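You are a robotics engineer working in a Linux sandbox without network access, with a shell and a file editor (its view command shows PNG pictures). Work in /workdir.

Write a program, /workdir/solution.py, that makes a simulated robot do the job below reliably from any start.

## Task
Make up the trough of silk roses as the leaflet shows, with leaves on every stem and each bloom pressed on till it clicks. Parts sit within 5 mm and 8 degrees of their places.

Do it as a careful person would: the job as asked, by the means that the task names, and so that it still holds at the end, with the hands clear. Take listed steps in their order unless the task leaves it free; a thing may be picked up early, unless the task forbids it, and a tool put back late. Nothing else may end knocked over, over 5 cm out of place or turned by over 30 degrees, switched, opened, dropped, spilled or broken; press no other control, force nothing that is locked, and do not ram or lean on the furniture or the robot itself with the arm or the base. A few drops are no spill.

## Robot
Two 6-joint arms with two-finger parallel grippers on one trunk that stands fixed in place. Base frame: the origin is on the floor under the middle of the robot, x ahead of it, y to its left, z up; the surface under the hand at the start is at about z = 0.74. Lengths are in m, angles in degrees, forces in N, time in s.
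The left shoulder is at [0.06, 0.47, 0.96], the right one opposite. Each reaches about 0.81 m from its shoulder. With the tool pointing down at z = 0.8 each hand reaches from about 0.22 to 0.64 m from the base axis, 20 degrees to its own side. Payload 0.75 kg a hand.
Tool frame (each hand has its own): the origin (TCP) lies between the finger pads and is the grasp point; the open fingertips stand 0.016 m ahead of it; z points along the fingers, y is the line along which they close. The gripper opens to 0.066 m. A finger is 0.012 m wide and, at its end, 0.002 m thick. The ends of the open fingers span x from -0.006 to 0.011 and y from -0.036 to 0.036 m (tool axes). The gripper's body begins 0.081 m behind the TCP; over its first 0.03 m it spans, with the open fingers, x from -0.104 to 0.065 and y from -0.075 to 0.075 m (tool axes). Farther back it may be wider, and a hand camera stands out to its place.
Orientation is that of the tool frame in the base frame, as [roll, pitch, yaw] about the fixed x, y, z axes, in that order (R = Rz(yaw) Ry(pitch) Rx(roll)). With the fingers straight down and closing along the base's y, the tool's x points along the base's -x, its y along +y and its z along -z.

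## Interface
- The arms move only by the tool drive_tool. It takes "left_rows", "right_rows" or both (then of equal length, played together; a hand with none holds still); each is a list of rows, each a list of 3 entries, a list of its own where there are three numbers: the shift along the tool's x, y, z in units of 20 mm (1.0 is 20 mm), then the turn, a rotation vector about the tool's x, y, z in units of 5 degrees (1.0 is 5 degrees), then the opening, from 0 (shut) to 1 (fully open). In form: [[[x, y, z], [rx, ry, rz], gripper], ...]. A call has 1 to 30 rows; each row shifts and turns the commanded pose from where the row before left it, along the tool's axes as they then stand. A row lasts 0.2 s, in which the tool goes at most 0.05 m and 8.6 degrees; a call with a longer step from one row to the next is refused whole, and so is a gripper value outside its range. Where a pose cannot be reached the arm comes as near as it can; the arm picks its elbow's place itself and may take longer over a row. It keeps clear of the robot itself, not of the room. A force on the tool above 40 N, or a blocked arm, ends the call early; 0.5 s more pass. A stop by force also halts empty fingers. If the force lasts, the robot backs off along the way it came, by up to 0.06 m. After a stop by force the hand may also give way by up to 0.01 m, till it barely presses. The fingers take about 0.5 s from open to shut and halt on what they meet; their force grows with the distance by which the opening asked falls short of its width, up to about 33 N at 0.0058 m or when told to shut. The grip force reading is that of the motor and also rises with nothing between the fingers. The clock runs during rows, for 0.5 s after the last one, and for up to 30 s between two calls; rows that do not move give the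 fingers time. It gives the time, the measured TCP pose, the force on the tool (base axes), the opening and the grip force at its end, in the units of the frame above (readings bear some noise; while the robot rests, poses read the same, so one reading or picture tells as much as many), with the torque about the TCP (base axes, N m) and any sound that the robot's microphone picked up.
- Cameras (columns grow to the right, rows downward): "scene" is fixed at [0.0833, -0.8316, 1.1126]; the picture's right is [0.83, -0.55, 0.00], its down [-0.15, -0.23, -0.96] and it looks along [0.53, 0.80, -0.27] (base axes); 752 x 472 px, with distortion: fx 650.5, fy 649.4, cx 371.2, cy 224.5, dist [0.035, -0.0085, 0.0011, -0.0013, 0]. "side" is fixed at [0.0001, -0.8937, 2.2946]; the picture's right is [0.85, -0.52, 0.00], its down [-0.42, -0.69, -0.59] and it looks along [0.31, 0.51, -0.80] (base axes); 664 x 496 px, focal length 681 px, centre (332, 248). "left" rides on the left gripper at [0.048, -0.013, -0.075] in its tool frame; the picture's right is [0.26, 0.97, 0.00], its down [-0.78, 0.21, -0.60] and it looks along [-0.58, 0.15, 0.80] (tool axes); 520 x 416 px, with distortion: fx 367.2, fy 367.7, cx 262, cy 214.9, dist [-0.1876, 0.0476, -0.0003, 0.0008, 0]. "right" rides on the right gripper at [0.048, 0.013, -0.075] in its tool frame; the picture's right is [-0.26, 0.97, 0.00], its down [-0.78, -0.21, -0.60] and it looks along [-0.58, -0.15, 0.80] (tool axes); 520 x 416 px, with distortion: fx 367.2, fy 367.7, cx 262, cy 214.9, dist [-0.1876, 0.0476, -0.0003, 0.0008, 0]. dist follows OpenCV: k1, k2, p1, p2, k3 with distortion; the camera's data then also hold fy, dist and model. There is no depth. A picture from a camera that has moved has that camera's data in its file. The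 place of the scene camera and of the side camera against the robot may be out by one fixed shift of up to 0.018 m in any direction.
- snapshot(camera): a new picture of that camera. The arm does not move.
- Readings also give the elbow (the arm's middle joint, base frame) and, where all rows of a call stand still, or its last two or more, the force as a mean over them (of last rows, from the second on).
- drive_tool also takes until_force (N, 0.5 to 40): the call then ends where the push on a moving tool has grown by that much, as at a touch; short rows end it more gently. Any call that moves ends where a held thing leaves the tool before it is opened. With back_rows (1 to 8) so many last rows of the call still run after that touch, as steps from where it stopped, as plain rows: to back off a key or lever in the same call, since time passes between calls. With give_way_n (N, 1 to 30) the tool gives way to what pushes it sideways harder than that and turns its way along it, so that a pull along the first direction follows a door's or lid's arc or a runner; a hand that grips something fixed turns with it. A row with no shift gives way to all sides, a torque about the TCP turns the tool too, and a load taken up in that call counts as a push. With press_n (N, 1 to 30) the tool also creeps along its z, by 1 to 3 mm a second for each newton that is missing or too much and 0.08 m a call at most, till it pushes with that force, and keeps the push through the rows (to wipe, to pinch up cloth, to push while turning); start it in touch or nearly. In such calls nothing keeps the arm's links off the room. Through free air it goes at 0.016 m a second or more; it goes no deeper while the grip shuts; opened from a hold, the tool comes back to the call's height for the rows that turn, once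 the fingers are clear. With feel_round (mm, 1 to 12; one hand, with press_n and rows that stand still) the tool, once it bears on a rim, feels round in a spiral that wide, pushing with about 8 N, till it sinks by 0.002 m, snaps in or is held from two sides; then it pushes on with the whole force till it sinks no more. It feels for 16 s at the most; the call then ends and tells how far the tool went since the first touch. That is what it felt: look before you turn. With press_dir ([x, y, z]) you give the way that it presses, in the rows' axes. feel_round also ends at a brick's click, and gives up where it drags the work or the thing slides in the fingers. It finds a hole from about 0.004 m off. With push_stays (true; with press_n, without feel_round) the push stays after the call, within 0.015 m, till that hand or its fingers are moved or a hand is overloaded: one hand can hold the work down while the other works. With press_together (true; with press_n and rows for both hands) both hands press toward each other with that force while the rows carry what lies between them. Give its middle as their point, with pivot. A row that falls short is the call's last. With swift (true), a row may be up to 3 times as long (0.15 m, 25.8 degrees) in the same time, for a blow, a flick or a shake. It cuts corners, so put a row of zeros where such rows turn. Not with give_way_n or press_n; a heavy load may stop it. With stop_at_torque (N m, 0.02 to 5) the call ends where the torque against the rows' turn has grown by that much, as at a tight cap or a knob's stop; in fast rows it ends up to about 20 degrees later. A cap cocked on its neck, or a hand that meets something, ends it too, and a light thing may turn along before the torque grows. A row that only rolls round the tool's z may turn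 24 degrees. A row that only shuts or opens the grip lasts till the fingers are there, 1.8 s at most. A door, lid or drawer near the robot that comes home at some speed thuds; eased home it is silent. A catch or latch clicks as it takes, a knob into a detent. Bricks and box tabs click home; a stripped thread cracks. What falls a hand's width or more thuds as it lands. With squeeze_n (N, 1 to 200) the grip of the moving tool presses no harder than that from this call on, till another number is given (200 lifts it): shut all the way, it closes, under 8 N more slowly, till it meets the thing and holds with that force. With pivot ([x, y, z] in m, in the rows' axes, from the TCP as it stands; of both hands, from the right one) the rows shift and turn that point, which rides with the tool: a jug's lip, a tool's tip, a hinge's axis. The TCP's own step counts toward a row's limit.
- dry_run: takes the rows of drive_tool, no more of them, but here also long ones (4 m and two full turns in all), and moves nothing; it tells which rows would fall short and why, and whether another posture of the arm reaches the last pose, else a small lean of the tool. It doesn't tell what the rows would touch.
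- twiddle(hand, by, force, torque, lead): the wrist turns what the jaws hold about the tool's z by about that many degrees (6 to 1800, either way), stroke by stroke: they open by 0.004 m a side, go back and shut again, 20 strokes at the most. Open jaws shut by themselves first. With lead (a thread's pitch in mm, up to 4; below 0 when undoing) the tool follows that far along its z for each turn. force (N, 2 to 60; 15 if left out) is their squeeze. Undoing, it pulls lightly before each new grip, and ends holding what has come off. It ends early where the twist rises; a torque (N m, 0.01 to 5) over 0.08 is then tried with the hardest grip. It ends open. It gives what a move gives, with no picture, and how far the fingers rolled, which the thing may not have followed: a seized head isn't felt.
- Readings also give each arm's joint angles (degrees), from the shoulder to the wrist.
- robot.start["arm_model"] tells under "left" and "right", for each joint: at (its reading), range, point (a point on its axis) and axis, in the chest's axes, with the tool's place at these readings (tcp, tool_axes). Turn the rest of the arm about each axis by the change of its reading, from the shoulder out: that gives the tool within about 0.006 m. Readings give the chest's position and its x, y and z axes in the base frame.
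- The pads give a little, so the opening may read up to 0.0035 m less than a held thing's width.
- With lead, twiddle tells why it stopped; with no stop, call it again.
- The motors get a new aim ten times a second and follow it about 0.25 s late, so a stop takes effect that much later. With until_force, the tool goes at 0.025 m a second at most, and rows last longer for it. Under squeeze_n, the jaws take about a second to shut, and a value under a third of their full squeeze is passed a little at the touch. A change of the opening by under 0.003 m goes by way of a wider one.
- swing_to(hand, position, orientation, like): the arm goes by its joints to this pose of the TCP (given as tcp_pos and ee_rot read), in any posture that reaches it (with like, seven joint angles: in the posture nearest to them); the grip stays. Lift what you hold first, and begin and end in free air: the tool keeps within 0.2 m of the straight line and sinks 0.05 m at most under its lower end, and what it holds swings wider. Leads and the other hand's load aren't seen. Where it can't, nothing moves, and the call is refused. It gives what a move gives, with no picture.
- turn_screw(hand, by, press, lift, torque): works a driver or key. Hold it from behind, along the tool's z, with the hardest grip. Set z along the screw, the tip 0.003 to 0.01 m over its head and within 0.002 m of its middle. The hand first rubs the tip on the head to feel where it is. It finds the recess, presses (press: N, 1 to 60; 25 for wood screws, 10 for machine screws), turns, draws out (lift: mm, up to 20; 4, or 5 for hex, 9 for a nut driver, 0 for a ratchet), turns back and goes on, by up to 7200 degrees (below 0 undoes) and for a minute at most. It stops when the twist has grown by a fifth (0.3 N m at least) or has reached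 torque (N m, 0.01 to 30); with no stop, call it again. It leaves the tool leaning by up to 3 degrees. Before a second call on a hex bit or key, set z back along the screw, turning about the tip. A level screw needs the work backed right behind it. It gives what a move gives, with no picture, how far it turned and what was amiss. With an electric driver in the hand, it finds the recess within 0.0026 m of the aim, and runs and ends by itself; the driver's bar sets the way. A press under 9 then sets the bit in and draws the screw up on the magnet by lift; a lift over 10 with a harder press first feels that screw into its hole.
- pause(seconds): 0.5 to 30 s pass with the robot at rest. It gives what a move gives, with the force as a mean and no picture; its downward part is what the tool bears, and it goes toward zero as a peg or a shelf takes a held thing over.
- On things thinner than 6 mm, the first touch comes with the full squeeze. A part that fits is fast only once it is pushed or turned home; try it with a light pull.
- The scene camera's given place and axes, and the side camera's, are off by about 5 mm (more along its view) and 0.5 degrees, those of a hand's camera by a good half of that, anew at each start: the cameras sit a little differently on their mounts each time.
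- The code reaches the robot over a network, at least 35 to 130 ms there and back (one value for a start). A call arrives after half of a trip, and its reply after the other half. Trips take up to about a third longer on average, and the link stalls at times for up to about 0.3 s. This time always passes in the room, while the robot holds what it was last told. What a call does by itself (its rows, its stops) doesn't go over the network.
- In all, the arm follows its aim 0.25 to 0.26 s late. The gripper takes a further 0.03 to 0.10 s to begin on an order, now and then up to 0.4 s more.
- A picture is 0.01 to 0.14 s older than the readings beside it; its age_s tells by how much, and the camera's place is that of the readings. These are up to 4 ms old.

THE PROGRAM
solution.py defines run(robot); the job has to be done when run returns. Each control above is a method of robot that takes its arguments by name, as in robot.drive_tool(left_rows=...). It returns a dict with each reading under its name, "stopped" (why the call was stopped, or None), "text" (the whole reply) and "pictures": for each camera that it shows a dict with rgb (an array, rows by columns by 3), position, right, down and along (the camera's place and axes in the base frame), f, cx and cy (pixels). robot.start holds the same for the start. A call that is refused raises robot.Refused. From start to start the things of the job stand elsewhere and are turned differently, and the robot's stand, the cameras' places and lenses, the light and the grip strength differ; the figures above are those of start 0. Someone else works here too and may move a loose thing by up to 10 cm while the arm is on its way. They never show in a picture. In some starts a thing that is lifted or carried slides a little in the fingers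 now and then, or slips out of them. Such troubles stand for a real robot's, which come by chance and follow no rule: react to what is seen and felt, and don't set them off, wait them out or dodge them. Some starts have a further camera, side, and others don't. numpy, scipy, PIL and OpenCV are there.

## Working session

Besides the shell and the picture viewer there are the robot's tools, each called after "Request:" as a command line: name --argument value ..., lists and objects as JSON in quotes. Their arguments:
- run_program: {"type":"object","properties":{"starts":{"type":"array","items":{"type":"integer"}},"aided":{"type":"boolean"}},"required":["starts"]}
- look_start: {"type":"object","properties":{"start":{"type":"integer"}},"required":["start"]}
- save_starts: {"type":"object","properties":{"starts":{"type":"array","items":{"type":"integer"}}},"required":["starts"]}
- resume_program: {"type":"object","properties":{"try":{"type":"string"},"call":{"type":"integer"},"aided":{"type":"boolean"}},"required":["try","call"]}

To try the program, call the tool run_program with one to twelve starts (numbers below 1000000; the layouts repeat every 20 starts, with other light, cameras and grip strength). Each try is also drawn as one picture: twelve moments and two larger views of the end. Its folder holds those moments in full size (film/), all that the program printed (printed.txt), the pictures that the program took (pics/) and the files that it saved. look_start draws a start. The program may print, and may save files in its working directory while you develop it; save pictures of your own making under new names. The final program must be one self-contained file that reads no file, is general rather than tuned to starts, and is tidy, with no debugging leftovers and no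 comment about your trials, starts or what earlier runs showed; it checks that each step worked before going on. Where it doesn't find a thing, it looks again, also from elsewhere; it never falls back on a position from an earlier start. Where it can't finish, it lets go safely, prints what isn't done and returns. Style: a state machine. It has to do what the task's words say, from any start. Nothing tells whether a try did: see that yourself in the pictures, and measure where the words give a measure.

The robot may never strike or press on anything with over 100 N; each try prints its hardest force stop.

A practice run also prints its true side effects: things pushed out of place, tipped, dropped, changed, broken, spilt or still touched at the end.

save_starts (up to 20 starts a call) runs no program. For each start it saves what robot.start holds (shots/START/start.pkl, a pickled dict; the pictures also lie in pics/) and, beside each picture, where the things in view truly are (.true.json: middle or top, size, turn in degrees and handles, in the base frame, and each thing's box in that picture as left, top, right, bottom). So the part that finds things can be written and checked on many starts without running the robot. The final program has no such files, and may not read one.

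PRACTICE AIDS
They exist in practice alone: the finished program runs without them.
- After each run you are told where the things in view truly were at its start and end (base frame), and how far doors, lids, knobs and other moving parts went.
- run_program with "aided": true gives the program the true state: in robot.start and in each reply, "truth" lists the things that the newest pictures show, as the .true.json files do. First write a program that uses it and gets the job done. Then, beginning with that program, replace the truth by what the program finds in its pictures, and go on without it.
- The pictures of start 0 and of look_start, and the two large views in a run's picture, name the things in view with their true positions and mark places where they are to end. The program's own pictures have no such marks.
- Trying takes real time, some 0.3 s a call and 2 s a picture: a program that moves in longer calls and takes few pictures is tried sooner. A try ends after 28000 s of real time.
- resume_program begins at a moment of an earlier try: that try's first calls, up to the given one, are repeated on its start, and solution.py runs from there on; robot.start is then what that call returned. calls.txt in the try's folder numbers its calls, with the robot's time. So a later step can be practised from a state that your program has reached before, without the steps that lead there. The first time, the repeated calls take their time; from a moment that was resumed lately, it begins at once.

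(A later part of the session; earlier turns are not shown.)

View /workdir/tmp/a.png

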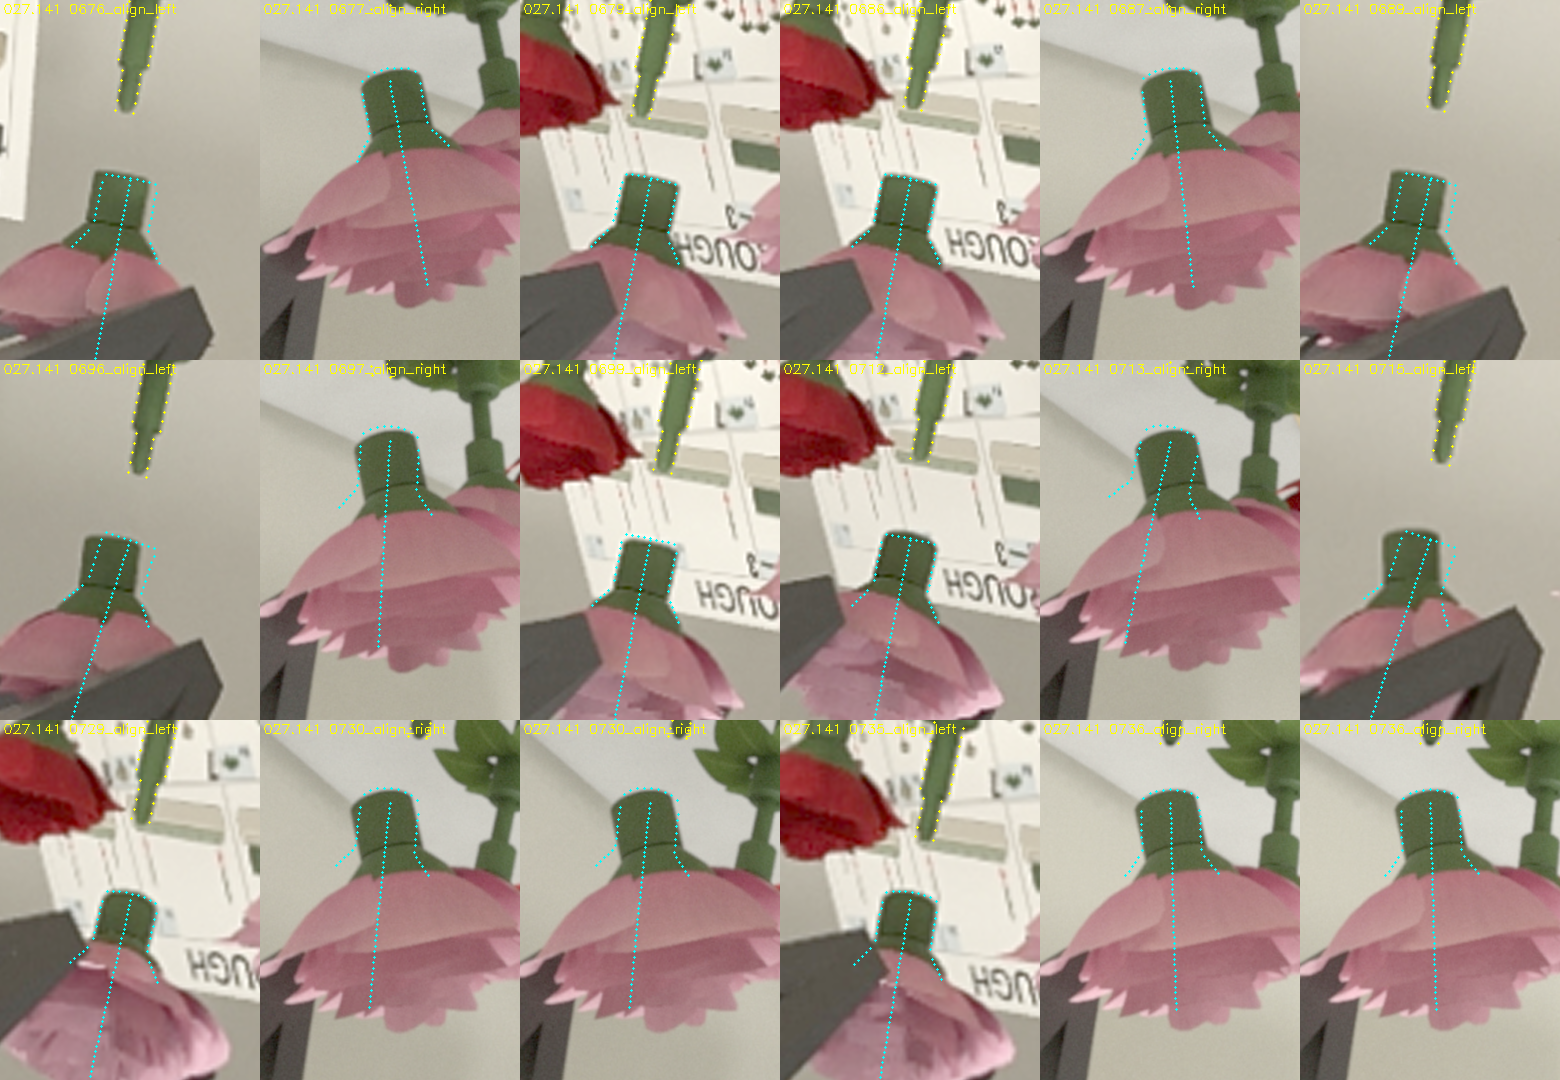

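```bash
cd /workdir && wc -l src/*.py && cat src/j_job.py
```

```text
   93 src/a_geom.py
  209 src/b_arm.py
  109 src/c_view.py
  162 src/d_cal.py
  385 src/e_find.py
  168 src/g_rig.py
  306 src/h_plan.py
  476 src/j_job.py
 1908 total
# ---------------------------------------------------------------- the job

TABLE = 0.74
# Joint angles (degrees) from which a hand's camera surveys the table from above, and from the side.
HIGH_LOOKS = [[49, -5, 115, 13, 37, 8], [6, -42, 145, 39, 60, 16], [46, 21, 74, -17, 74, 135], [-2, 26, 70, 20, 107, -2],
              [70, 18, 80, -14, 102, 26], [42, 28, 62, 4, 94, -26], [32, 33, 56, -9, 109, -58], [15, 43, 36, -3, 106, -120],
              [26, 36, 49, 12, 86, -99], [25, 36, 44, 25, 84, -118], [-3, -15, 125, 32, 48, -135], [22, -28, 133, -25, 55, -35]]
LOW_LOOKS = [[32, 5, 119, 10, 28, -15], [42, 2, 124, -46, 46, 86], [19, -10, 138, 0, 22, 0], [2, -3, 131, 45, 34, -70],
             [-12, -4, 130, 42, 32, -62], [6, -14, 138, -8, 16, 12]]
# The leaflet's steps after the holder: each kind from the ends of the row to its middle.
SORTS = {"stem": ("short", "medium", "long"), "whorl": ("leaf",) * 3, "bloom": ("cream", "red", "pink")}
STEPS = [(kind, sorts[min(slot, 5 - slot)], slot) for kind, sorts in SORTS.items() for slot in (0, 5, 1, 4, 2, 3)]
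# When all roses are made they are inspected in rounds, and set upright where a bloom is so far from its place.
INSPECTION, LEANING = sorted(STEPS[-6:], key=lambda step: step[2]), (0.003, 0.0033, 0.0037, 0.0042)
# Heights over the seat at which a part is lined up, and depths at which it is checked on its way home.
LINE_UP = {"stem": HOVER, "whorl": 0.016, "bloom": 0.014}
STAGES = {"stem": (0.009, 0.025, 0.04), "whorl": (0.008, 0.02, 0.041), "bloom": (0.007, 0.012, 0.015, 0.018, 0.021, 0.024, 0.027)}
# Offsets (ahead, aside) with which one try after the other aims.
NUDGES = 0.0015 * np.array([[0, 0], [-0.5, 0], [-1, 1], [1, 0], [-2, 0], [0, -1], [0, 1.5], [2, 0], [-1, -1.5]])
PATIENCE = 6    # troubles in one step


class Job:
    """The state machine: each state is a method that gives the name of the next."""

    def __init__(self, robot):
        self.rig = Rig(robot)
        self.scene = Scene(TABLE + 0.01)
        self.planner = Planner(self.rig, self.scene)
        self.steps, self.rounds, self.leaning, self.touched = list(STEPS), list(LEANING), np.inf, True
        self.bias = np.zeros(3)
        self.part = self.plan = self.holds = self.spin = None
        self.views = []
        self.calibrated = self.seated = False
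        self.tries = self.troubles = 0

    def work(self, state="survey"):
        while state:
            given_up = self.troubles > PATIENCE and state in ("survey", "search", "choose", "verify")
            state = self.step("finish" if given_up else state)

    def step(self, state):
        try:
            return getattr(self, state)()
        except (Trouble, self.rig.robot.Refused) as trouble:
            print(f"{state}: {trouble}")
            self.troubles += 1
            return "recover" if self.troubles <= PATIENCE + 2 else "report" if state == "finish" else "finish"

    def both_views(self):
        return [self.rig.look(hand) for hand in HANDS]

    def nudge(self):
        return NUDGES[self.tries % len(NUDGES)]

    # ---- finding things

    def looks(self, postures):
        """Postures to look from; after each trouble they lie a little elsewhere."""
        return (np.array(postures) + [4 * np.sin(2.0 * self.troubles), 0, 0, 0, 0, 10 * np.sin(self.troubles)]) * DEG

    def survey(self):
        rig, views = self.rig, []
        for hand in HANDS:
            rig.anchor(hand)
        for postures in zip(self.looks(HIGH_LOOKS + LOW_LOOKS), self.looks(HIGH_LOOKS[6:] + HIGH_LOOKS[:6] + LOW_LOOKS)):
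            rig.play({hand: rig.sweep(hand, q) for hand, q in zip(HANDS, postures)})
            views += self.both_views()
        landmarks = Landmarks(rig.arms, self.scene.board)
        if not landmarks.calibrate(views):
            raise Trouble("the cameras' sightings don't agree")
        self.scene.board, self.calibrated = landmarks.board, True
        return self.take_stock(views)

    def search(self):
        views = []
        for hand in HANDS:
            for q in self.looks(HIGH_LOOKS + LOW_LOOKS):
                if (way := self.planner.route(hand, q)) is not None:
                    self.rig.follow(hand, way)
                    views.append(self.rig.look(hand))
            self.planner.travel(hand, [REST])
        return self.take_stock(views)

    def take_stock(self, views):
        scene = self.scene
        for view in views:
            view.place()
        loose = find_parts(views, scene.board)
        if self.seated or (scene.trough is not None and self.holder_seated(views)):
            loose = [part for part in loose if cdist([part.base[:2]], scene.holes[:, :2]).min() > 0.04]
        else:
            scene.trough = find_trough(views, scene.board)
            scene.holes = find_holder(views, scene.board + HOLDER_HEIGHT)
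        scene.parts = [part for part in scene.parts if part.slot is not None] + loose
        scene.note_stands()
        if scene.trough is None or scene.holes is None:
            raise Trouble("the trough or the holder isn't found")
        return "choose" if self.seated else "grip_holder"

    # ---- the holder

    def holder_poses(self, holes, height=0.0):
        return {hand: raised(on_row(hold, holes), height) for hand, hold in self.holds.items()}

    def carry(self, holes, height, speed, free=True):
        self.rig.move(speed, free, **{hand: [pose] for hand, pose in self.holder_poses(holes, height).items()})

    def held_holes(self):
        """Where the holes of the carried holder are by the hands' poses."""
        ends = [self.rig.arms[hand].pose()[0] - self.holds[hand][0][2] * UP for hand in HANDS]
        offsets = [self.holds[hand][0][0] for hand in HANDS]
        return row_of_holes(ends[0] + (ends[1] - ends[0]) * offsets[0] / (offsets[0] - offsets[1]), ends[0] - ends[1])

    def holding_holder(self):
        return all(arm.grip == 0 and 0.034 < arm.width < 0.045 for arm in self.rig.arms.values())

    def holder_seated(self, views):
        holes, count = adjust_row(views, self.scene.trough, [0.002, 0.002, 0.002])
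        if count >= 4 and np.abs(holes - self.scene.trough).max() < 0.004:
            self.scene.holes, self.seated = holes, True
            self.tries = self.troubles = 0
        return self.seated

    def grip_holder(self):
        rig, scene = self.rig, self.scene
        self.holds = {}
        for hand in HANDS:
            choice = self.planner.holder_grip(hand)
            rig.arms[hand].grip = HOLDER_OPENING / OPEN
            self.planner.travel(hand, choice.postures)
            self.holds[hand] = choice.what
        scene.holes, count = adjust_row(self.both_views(), scene.holes, [0.005, 0.005, 0.0003])
        if count < 4:
            raise Trouble("the holder isn't where it was")
        self.carry(scene.holes, 0.025, 0.015)
        rig.settle(0.001, **self.holder_poses(scene.holes))
        rig.open(squeeze=30, left=0, right=0)
        if not self.holding_holder():
            raise Trouble("the hands missed the holder")
        self.carry(scene.holes, 0.078, 0.012, free=False)
        return "seat_holder"

    def seat_holder(self):
        rig, scene = self.rig, self.scene
        self.carry(scene.trough, 0.056, 0.02)
        expected = self.held_holes()
        seen, count = adjust_row(self.both_views(), expected, [0.0005, 0.002, 0.002])
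        goal = scene.trough + expected - seen + np.r_[self.nudge(), 0]
        rig.settle(0.0006, **self.holder_poses(goal, 0.043))
        for height in (0.028, 0.001):
            self.carry(goal, height, 0.005, free=False)
            if (self.held_holes() - goal)[:, 2].max() > height + 0.005:
                self.tries += 1
                raise Trouble("the holder catches on the trough")
        rig.open(left=HOLDER_OPENING, right=HOLDER_OPENING)
        self.carry(goal, 0.07, 0.015, free=False)
        scene.holes, self.holds = goal, None
        if not self.holder_seated(self.both_views()):
            raise Trouble("the holder isn't seen in its place")
        return "choose"

    # ---- fetching stems, whorls and blooms

    def choose(self):
        if not self.steps and self.touched and self.rounds:
            self.steps, self.leaning, self.touched = list(INSPECTION), self.rounds.pop(0), False
        if not self.steps:
            return "finish"
        kind, sort, slot = self.steps[0]
        self.views = []
        if self.scene.fitted(kind, slot):
            return "verify"
        parts = [part for part in self.scene.parts if (part.kind, part.sort, part.slot) == (kind, sort, None)]
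        if not parts:
            raise Trouble(f"no {sort} {kind} is found")
        self.plan = self.planner.fetch(parts, slot)
        if self.plan.postures is None:
            raise Trouble(f"no {sort} {kind} can be reached")
        return "pick"

    def spot(self, part, view):
        """Make sure that a part is still in its place, and find that place finely."""
        if part.kind == "whorl":
            hubs = find_rings(view, "bore", part.base[2] + WHORL_HEIGHT, part.base, 0.01)
            if hubs:
                part.base = hubs[0] - WHORL_HEIGHT * UP
            return bool(hubs)
        petals = view.sample(part.base + part.shape[None, :, :3] * [0.5, 0.5, 1])[0]
        return stand_up(part, [view]) > 0 or petal_colour(np.median(petals, 0)) == part.sort

    def grasp(self, part, hand, grip, dip, spin):
        """Bring the fingers to a part from a little way back, and shut them on it."""
        arm, pose = self.rig.arms[hand], tool_for(hold_of(part, grip, dip), *part.line(), spin)
        self.rig.move(0.012, **{hand: [backed(pose, 0.025)]})
        self.rig.settle(0.0008, **{hand: pose})
        self.rig.open(squeeze=grip.squeeze, **{hand: 0})
        if not grip.widths[0] < arm.width < grip.widths[1]:
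            raise Trouble(f"the {hand} hand missed the {part}")
        part.change_hands(arm, grip)
        part.base[1] = part.axis[1] = 0
        self.part = part

    def holding(self):
        part = self.part
        return part is not None and part.grip.widths[0] < part.arm.width < part.grip.widths[1]

    def check_hold(self):
        if not self.holding():
            raise Trouble(f"the {self.part} has slipped")

    def pick(self):
        part, hand, grip, dip, spin, passing = self.plan.what
        arm = self.rig.arms[hand]
        arm.grip = grip.opening / OPEN
        self.planner.travel(hand, self.plan.postures)
        if not self.spot(part, self.rig.look(hand)):
            raise Trouble(f"the {part} isn't where it was")
        self.grasp(part, hand, grip, dip, spin)
        self.rig.move(0.012, False, **{hand: [raised(arm.pose(), 0.05)]})
        self.check_hold()
        self.rig.sounds.clear()
        return "hand_over" if passing else "approach"

    def gauge(self, views):
        """Measure how the part lies in the fingers; more widely where it may have slid in them."""
        part, slid = self.part, self.tries > 0
        if part.kind == "stem":
            for reach, lean, tilt in [(0.012, 0.25, 0.1)] * slid + [(0.006, 0.08, 0.04)]:
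                seen = [sight_part(view, part, part.rod, reach, lean, "base") for view in views]
                adjust_part(part, sum(seen, []), part.grip.height % part.length, [0.002, 0.0004, 0.002], [tilt, 0.005, tilt])
        elif part.kind == "bloom":
            reach, play, tilt = (0.012, 0.003, 0.06) if part.grip == PETALS else (0.006, 0.0004, 0.01)
            for span in (reach, 0.004):
                seen = [sight_calyx(view, part, span) for view in views]
                adjust_part(part, sum(seen, []), 0.005, [0.003, play, 0.003], [tilt] * 3)

    def hand_over(self):
        rig, planner, part = self.rig, self.planner, self.part
        giver, taker, grip, given = part.arm.hand, OTHER[part.arm.hand], GRIPS[part.kind][2], part.grip
        meeting = planner.meeting(part, self.steps[0][2])
        planner.travel(giver, meeting.postures)
        dip, spin, postures = meeting.what
        planner.travel(taker, planner.outlook(taker, part.line()[0] + grip.height / 2 * UP, 5, [-spin]).postures)
        self.gauge(self.both_views())
        rig.arms[taker].grip = grip.opening / OPEN
        planner.travel(taker, postures)
        self.gauge([rig.look(taker)])
        self.grasp(part, taker, grip, dip, spin)
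        rig.open(**{giver: given.opening})
        rig.move(0.015, False, **{giver: [backed(rig.arms[giver].pose(), 0.07)]})
        self.check_hold()
        return "approach"

    # ---- fitting them

    def seat_pose(self, depth, nudge=(0, 0)):
        """The tool's pose that has the held part so deep in its seat."""
        kind, _, slot = self.steps[0]
        axis = UP if kind == "stem" else self.scene.fitted("stem", slot).axis
        place = self.scene.mouth(kind, slot) - depth * axis + rot(UP * self.spin * DEG)[:, :2] @ nudge
        return tool_for((self.part.base, self.part.axis), place, axis, self.spin)

    def watch(self, bearings):
        """Bring a free hand's camera to where it sees the work from another side than some bearings; gives the hand."""
        (kind, _, slot), part = self.steps[0], self.part
        target, elevation, hands, room = self.scene.holes[slot] + 0.012 * UP, 26, HANDS, []
        if stem := self.scene.fitted("stem", slot):
            target, elevation = stem.base + (stem.length - 0.008) * stem.axis, 10
        if part is not None:
            home, hands = self.seat_pose(TRAVEL[kind]), [OTHER[part.arm.hand]]
            room = [part.arm.balls(part.arm.solve(*pose)[0], part.grip.opening) for pose in (home, backed(home))]
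        outlooks = {hand: self.planner.outlook(hand, target, elevation, bearings, slot, room) for hand in hands}
        hand = min(hands, key=lambda h: outlooks[h].cost)
        self.rig.arms[hand].grip = 1.0
        self.planner.travel(hand, outlooks[hand].postures)
        return hand

    def rose_seen(self):
        """Measure the stem at work in the views taken; true if two show its top, and one its newest part on it."""
        scene, (kind, _, slot) = self.scene, self.steps[0]
        stem, newest = scene.fitted("stem", slot), scene.fitted(kind, slot)
        count = sight_rose(stem, scene.trough[slot], self.views, scene.fitted("bloom", slot) is not None)
        scene.thread(slot)
        return count > 1 and (newest in (None, stem)
                              or any(sight_part(view, newest, newest.rod, 0.003, 0.03) for view in self.views))

    def measure_rose(self):
        """Look from more sides until the rose is seen well."""
        hole = self.scene.holes[self.steps[0][2]]
        while not self.rose_seen():
            if len(self.views) > 4:
                return False
            self.views.append(self.rig.look(self.watch([bearing(hole - view.p) for view in self.views])))
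        return True

    def approach(self):
        part, (kind, _, slot) = self.part, self.steps[0]
        choice = self.planner.fit(part.arm.hand, kind, slot, part.grip, (part.base, part.axis))
        self.planner.travel(part.arm.hand, choice.postures)
        self.spin = choice.what
        self.watch([self.spin])
        return "align"

    def align(self):
        scene, hand, (kind, _, slot) = self.scene, self.part.arm.hand, self.steps[0]
        self.rig.move(SLOW, False, **{hand: [self.seat_pose(-LINE_UP[kind])]})
        self.check_hold()
        self.views = self.both_views()
        if kind == "stem":
            scene.holes, seen = adjust_row(self.views, scene.holes, [0.0007, 0.0007, 0.0003])
        else:
            seen = self.measure_rose()
        if not seen:
            raise Trouble(f"the seat of the {self.part} isn't seen")
        self.gauge(self.views)
        self.rig.settle(0.0005, self.part.base, **{hand: self.seat_pose(-0.004, self.nudge())})
        return "press"

    def press(self):
        rig, part, (kind, _, slot) = self.rig, self.part, self.steps[0]
        for depth in STAGES[kind]:
            pose = self.seat_pose(depth, self.nudge())
            if depth == STAGES[kind][0]:
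                rig.inch(0.0035, False, part.base, **{part.arm.hand: pose})
            else:
                rig.move(0.0035, False, **{part.arm.hand: [pose]})
            if self.clicked():
                return "release"
            sunk = (self.scene.mouth(kind, slot) - part.line()[0])[2]
            if not 0.7 * min(depth, TRAVEL[kind]) - 0.0025 < sunk < TRAVEL[kind] + 0.004:
                break
        else:
            if kind != "bloom":
                return "release"
        self.tries += 1
        if self.tries % 4 == 0:
            raise Trouble(f"the {part} won't go home")
        return "align"

    def clicked(self):
        return self.part.kind == "bloom" and self.rig.heard("snap", "click")

    def upright_pose(self):
        """The tool's pose that has the held part straight over the foot of its stem."""
        part = self.part
        place = np.r_[(self.scene.plumb(self.steps[0][2]) + self.bias)[:2], part.line()[0][2]]
        return tool_for((part.base, part.axis), place, UP, self.spin)

    def release(self):
        self.rig.settle(0.0005, self.part.base, **{self.part.arm.hand: self.upright_pose()})
        self.part.slot = self.steps[0][2]
        return "let_go"

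    def let_go(self):
        """A rose springs aside as the grip on its calyx ends, so the fingers first stay close around it."""
        rig, part, arm = self.rig, self.part, self.part.arm
        if part.grip in (CALYX, GENTLE):
            rig.open(rows=5, **{arm.hand: 2 * CALYX_RADIUS + 0.002})
        rig.open(**{arm.hand: part.grip.opening})
        part.change_hands(None)
        self.part = self.spin = None
        rig.move(0.012, False, **{arm.hand: [backed(arm.pose())]})
        if self.leaning < np.inf:
            rig.open(**{arm.hand: OPEN})
        self.views = self.both_views()
        return "verify"

    def verify(self):
        scene, (kind, _, slot) = self.scene, self.steps[0]
        part = scene.fitted(kind, slot)
        if not self.measure_rose():
            if self.troubles and kind != "bloom":
                scene.parts.remove(part)
            raise Trouble(f"the {part} isn't seen in its place")
        if kind == "bloom" and np.linalg.norm(scene.lean(slot)) > self.leaning and self.tries < PATIENCE:
            return "straighten"
        self.steps.pop(0)
        self.tries = self.troubles = 0
        self.bias = np.zeros(3)
        return "choose"

    def straighten(self):
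        """Take a leaning rose lightly by its calyx. It tips a little as it is let go, so later tries aim against that."""
        scene, slot, dip = self.scene, self.steps[0][2], GENTLE.dips[0]
        bloom = scene.fitted("bloom", slot)
        if self.tries:
            self.bias = np.clip(self.bias - 0.3 * scene.lean(slot), -0.0015, 0.0015)
        self.tries, self.touched = self.tries + 1, True
        choices = {hand: self.planner.pick(hand, bloom, GENTLE, dip) for hand in HANDS}
        hand = min(HANDS, key=lambda h: choices[h].cost)
        self.rig.arms[hand].grip = GENTLE.opening / OPEN
        self.planner.travel(hand, choices[hand].postures)
        self.spin = choices[hand].what
        aside = heading(self.spin + 90)
        bloom.put(bloom.base + aside * ((scene.plumb(slot) - bloom.base) @ aside), UP)
        self.grasp(bloom, hand, GENTLE, dip, self.spin)
        self.rig.home_in(0.0005, bloom.base, **{hand: self.upright_pose()})
        return "let_go"

    # ---- troubles and the end

    def recover(self):
        """Draw back from whatever went wrong, and take the step up again from what the hands still hold."""
        rig, part = self.rig, self.part
        for hand in HANDS:
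            with suppress(rig.robot.Refused):
                rig.anchor(hand)
        if not self.calibrated:
            return "survey"
        if self.holds and self.holding_holder():
            self.carry(self.held_holes(), self.scene.trough[0, 2] + 0.056 - self.held_holes()[0, 2], SLOW, free=False)
            return "seat_holder" if self.troubles % 3 and self.troubles <= PATIENCE else "put_back"
        if part is not None and (part.slot is not None or self.clicked()):
            return "release" if part.slot is None else "let_go"
        if part is not None and not self.holding():
            self.scene.parts.remove(part)
            part = self.part = None
        if part is not None and self.spin is not None:
            rig.move(SLOW, False, **{part.arm.hand: [self.seat_pose(-HOVER)]})
        self.spin = self.holds = None
        self.clear_hands()
        if part is None:
            return "search" if self.steps and not self.scene.fitted(self.steps[0][0], self.steps[0][2]) else "choose"
        if self.troubles > PATIENCE or (part.kind == "whorl" and self.troubles % 2 == 0):
            return "put_down"
        return "hand_over" if self.plan.what[-1] and part.arm.hand == self.plan.what[1] else "approach"

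    def put_back(self):
        """Set the holder down where it came from."""
        self.carry(self.scene.holes, 0.078, SLOW, free=False)
        self.carry(self.scene.holes, 0, SLOW, free=False)
        self.holds = None
        self.clear_hands()
        return "search"

    def put_down(self):
        """Lay the held part on the board, from where it can be taken with a fresh grip."""
        hand, choice = self.part.arm.hand, self.planner.parking(self.part)
        self.planner.travel(hand, choice.postures)
        self.rig.move(SLOW, False, **{hand: [choice.what]})
        self.part.change_hands(None)
        self.part, self.tries = None, 0
        self.clear_hands()
        return "search"

    def clear_hands(self):
        """Take the empty hands out of the work."""
        rig = self.rig
        empty = [hand for hand in HANDS if not self.planner.load(rig.arms[hand])]
        shut = {hand: min(rig.arms[hand].width + 0.02, OPEN) for hand in empty if rig.arms[hand].grip == 0}
        if shut:
            rig.open(**shut)
        for hand in empty:
            if self.planner.room(hand) < 0.012:
                rig.move(0.012, False, **{hand: [backed(rig.arms[hand].pose())]})
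        for hand in empty:
            self.planner.travel(hand, [REST])
        rig.open(**dict.fromkeys(empty, OPEN))

    def finish(self):
        if self.part is not None:
            self.part.change_hands(None)
        self.part = None
        self.clear_hands()
        return "report"

    def report(self):
        missing = [f"{sort} {kind} in place {slot + 1}" for kind, sort, slot in STEPS if not self.scene.fitted(kind, slot)]
        missing = missing or [f"check of rose {slot + 1}" for _, _, slot in self.steps]
        missing = missing or [f"rose {slot + 1} upright" for slot in range(6) if np.linalg.norm(self.scene.lean(slot)) > 0.005]
        print("Not done: " + ", ".join(["holder in the trough"] * (not self.seated) + missing) if missing else "Done.")


def run(robot):
    Job(robot).work()
```

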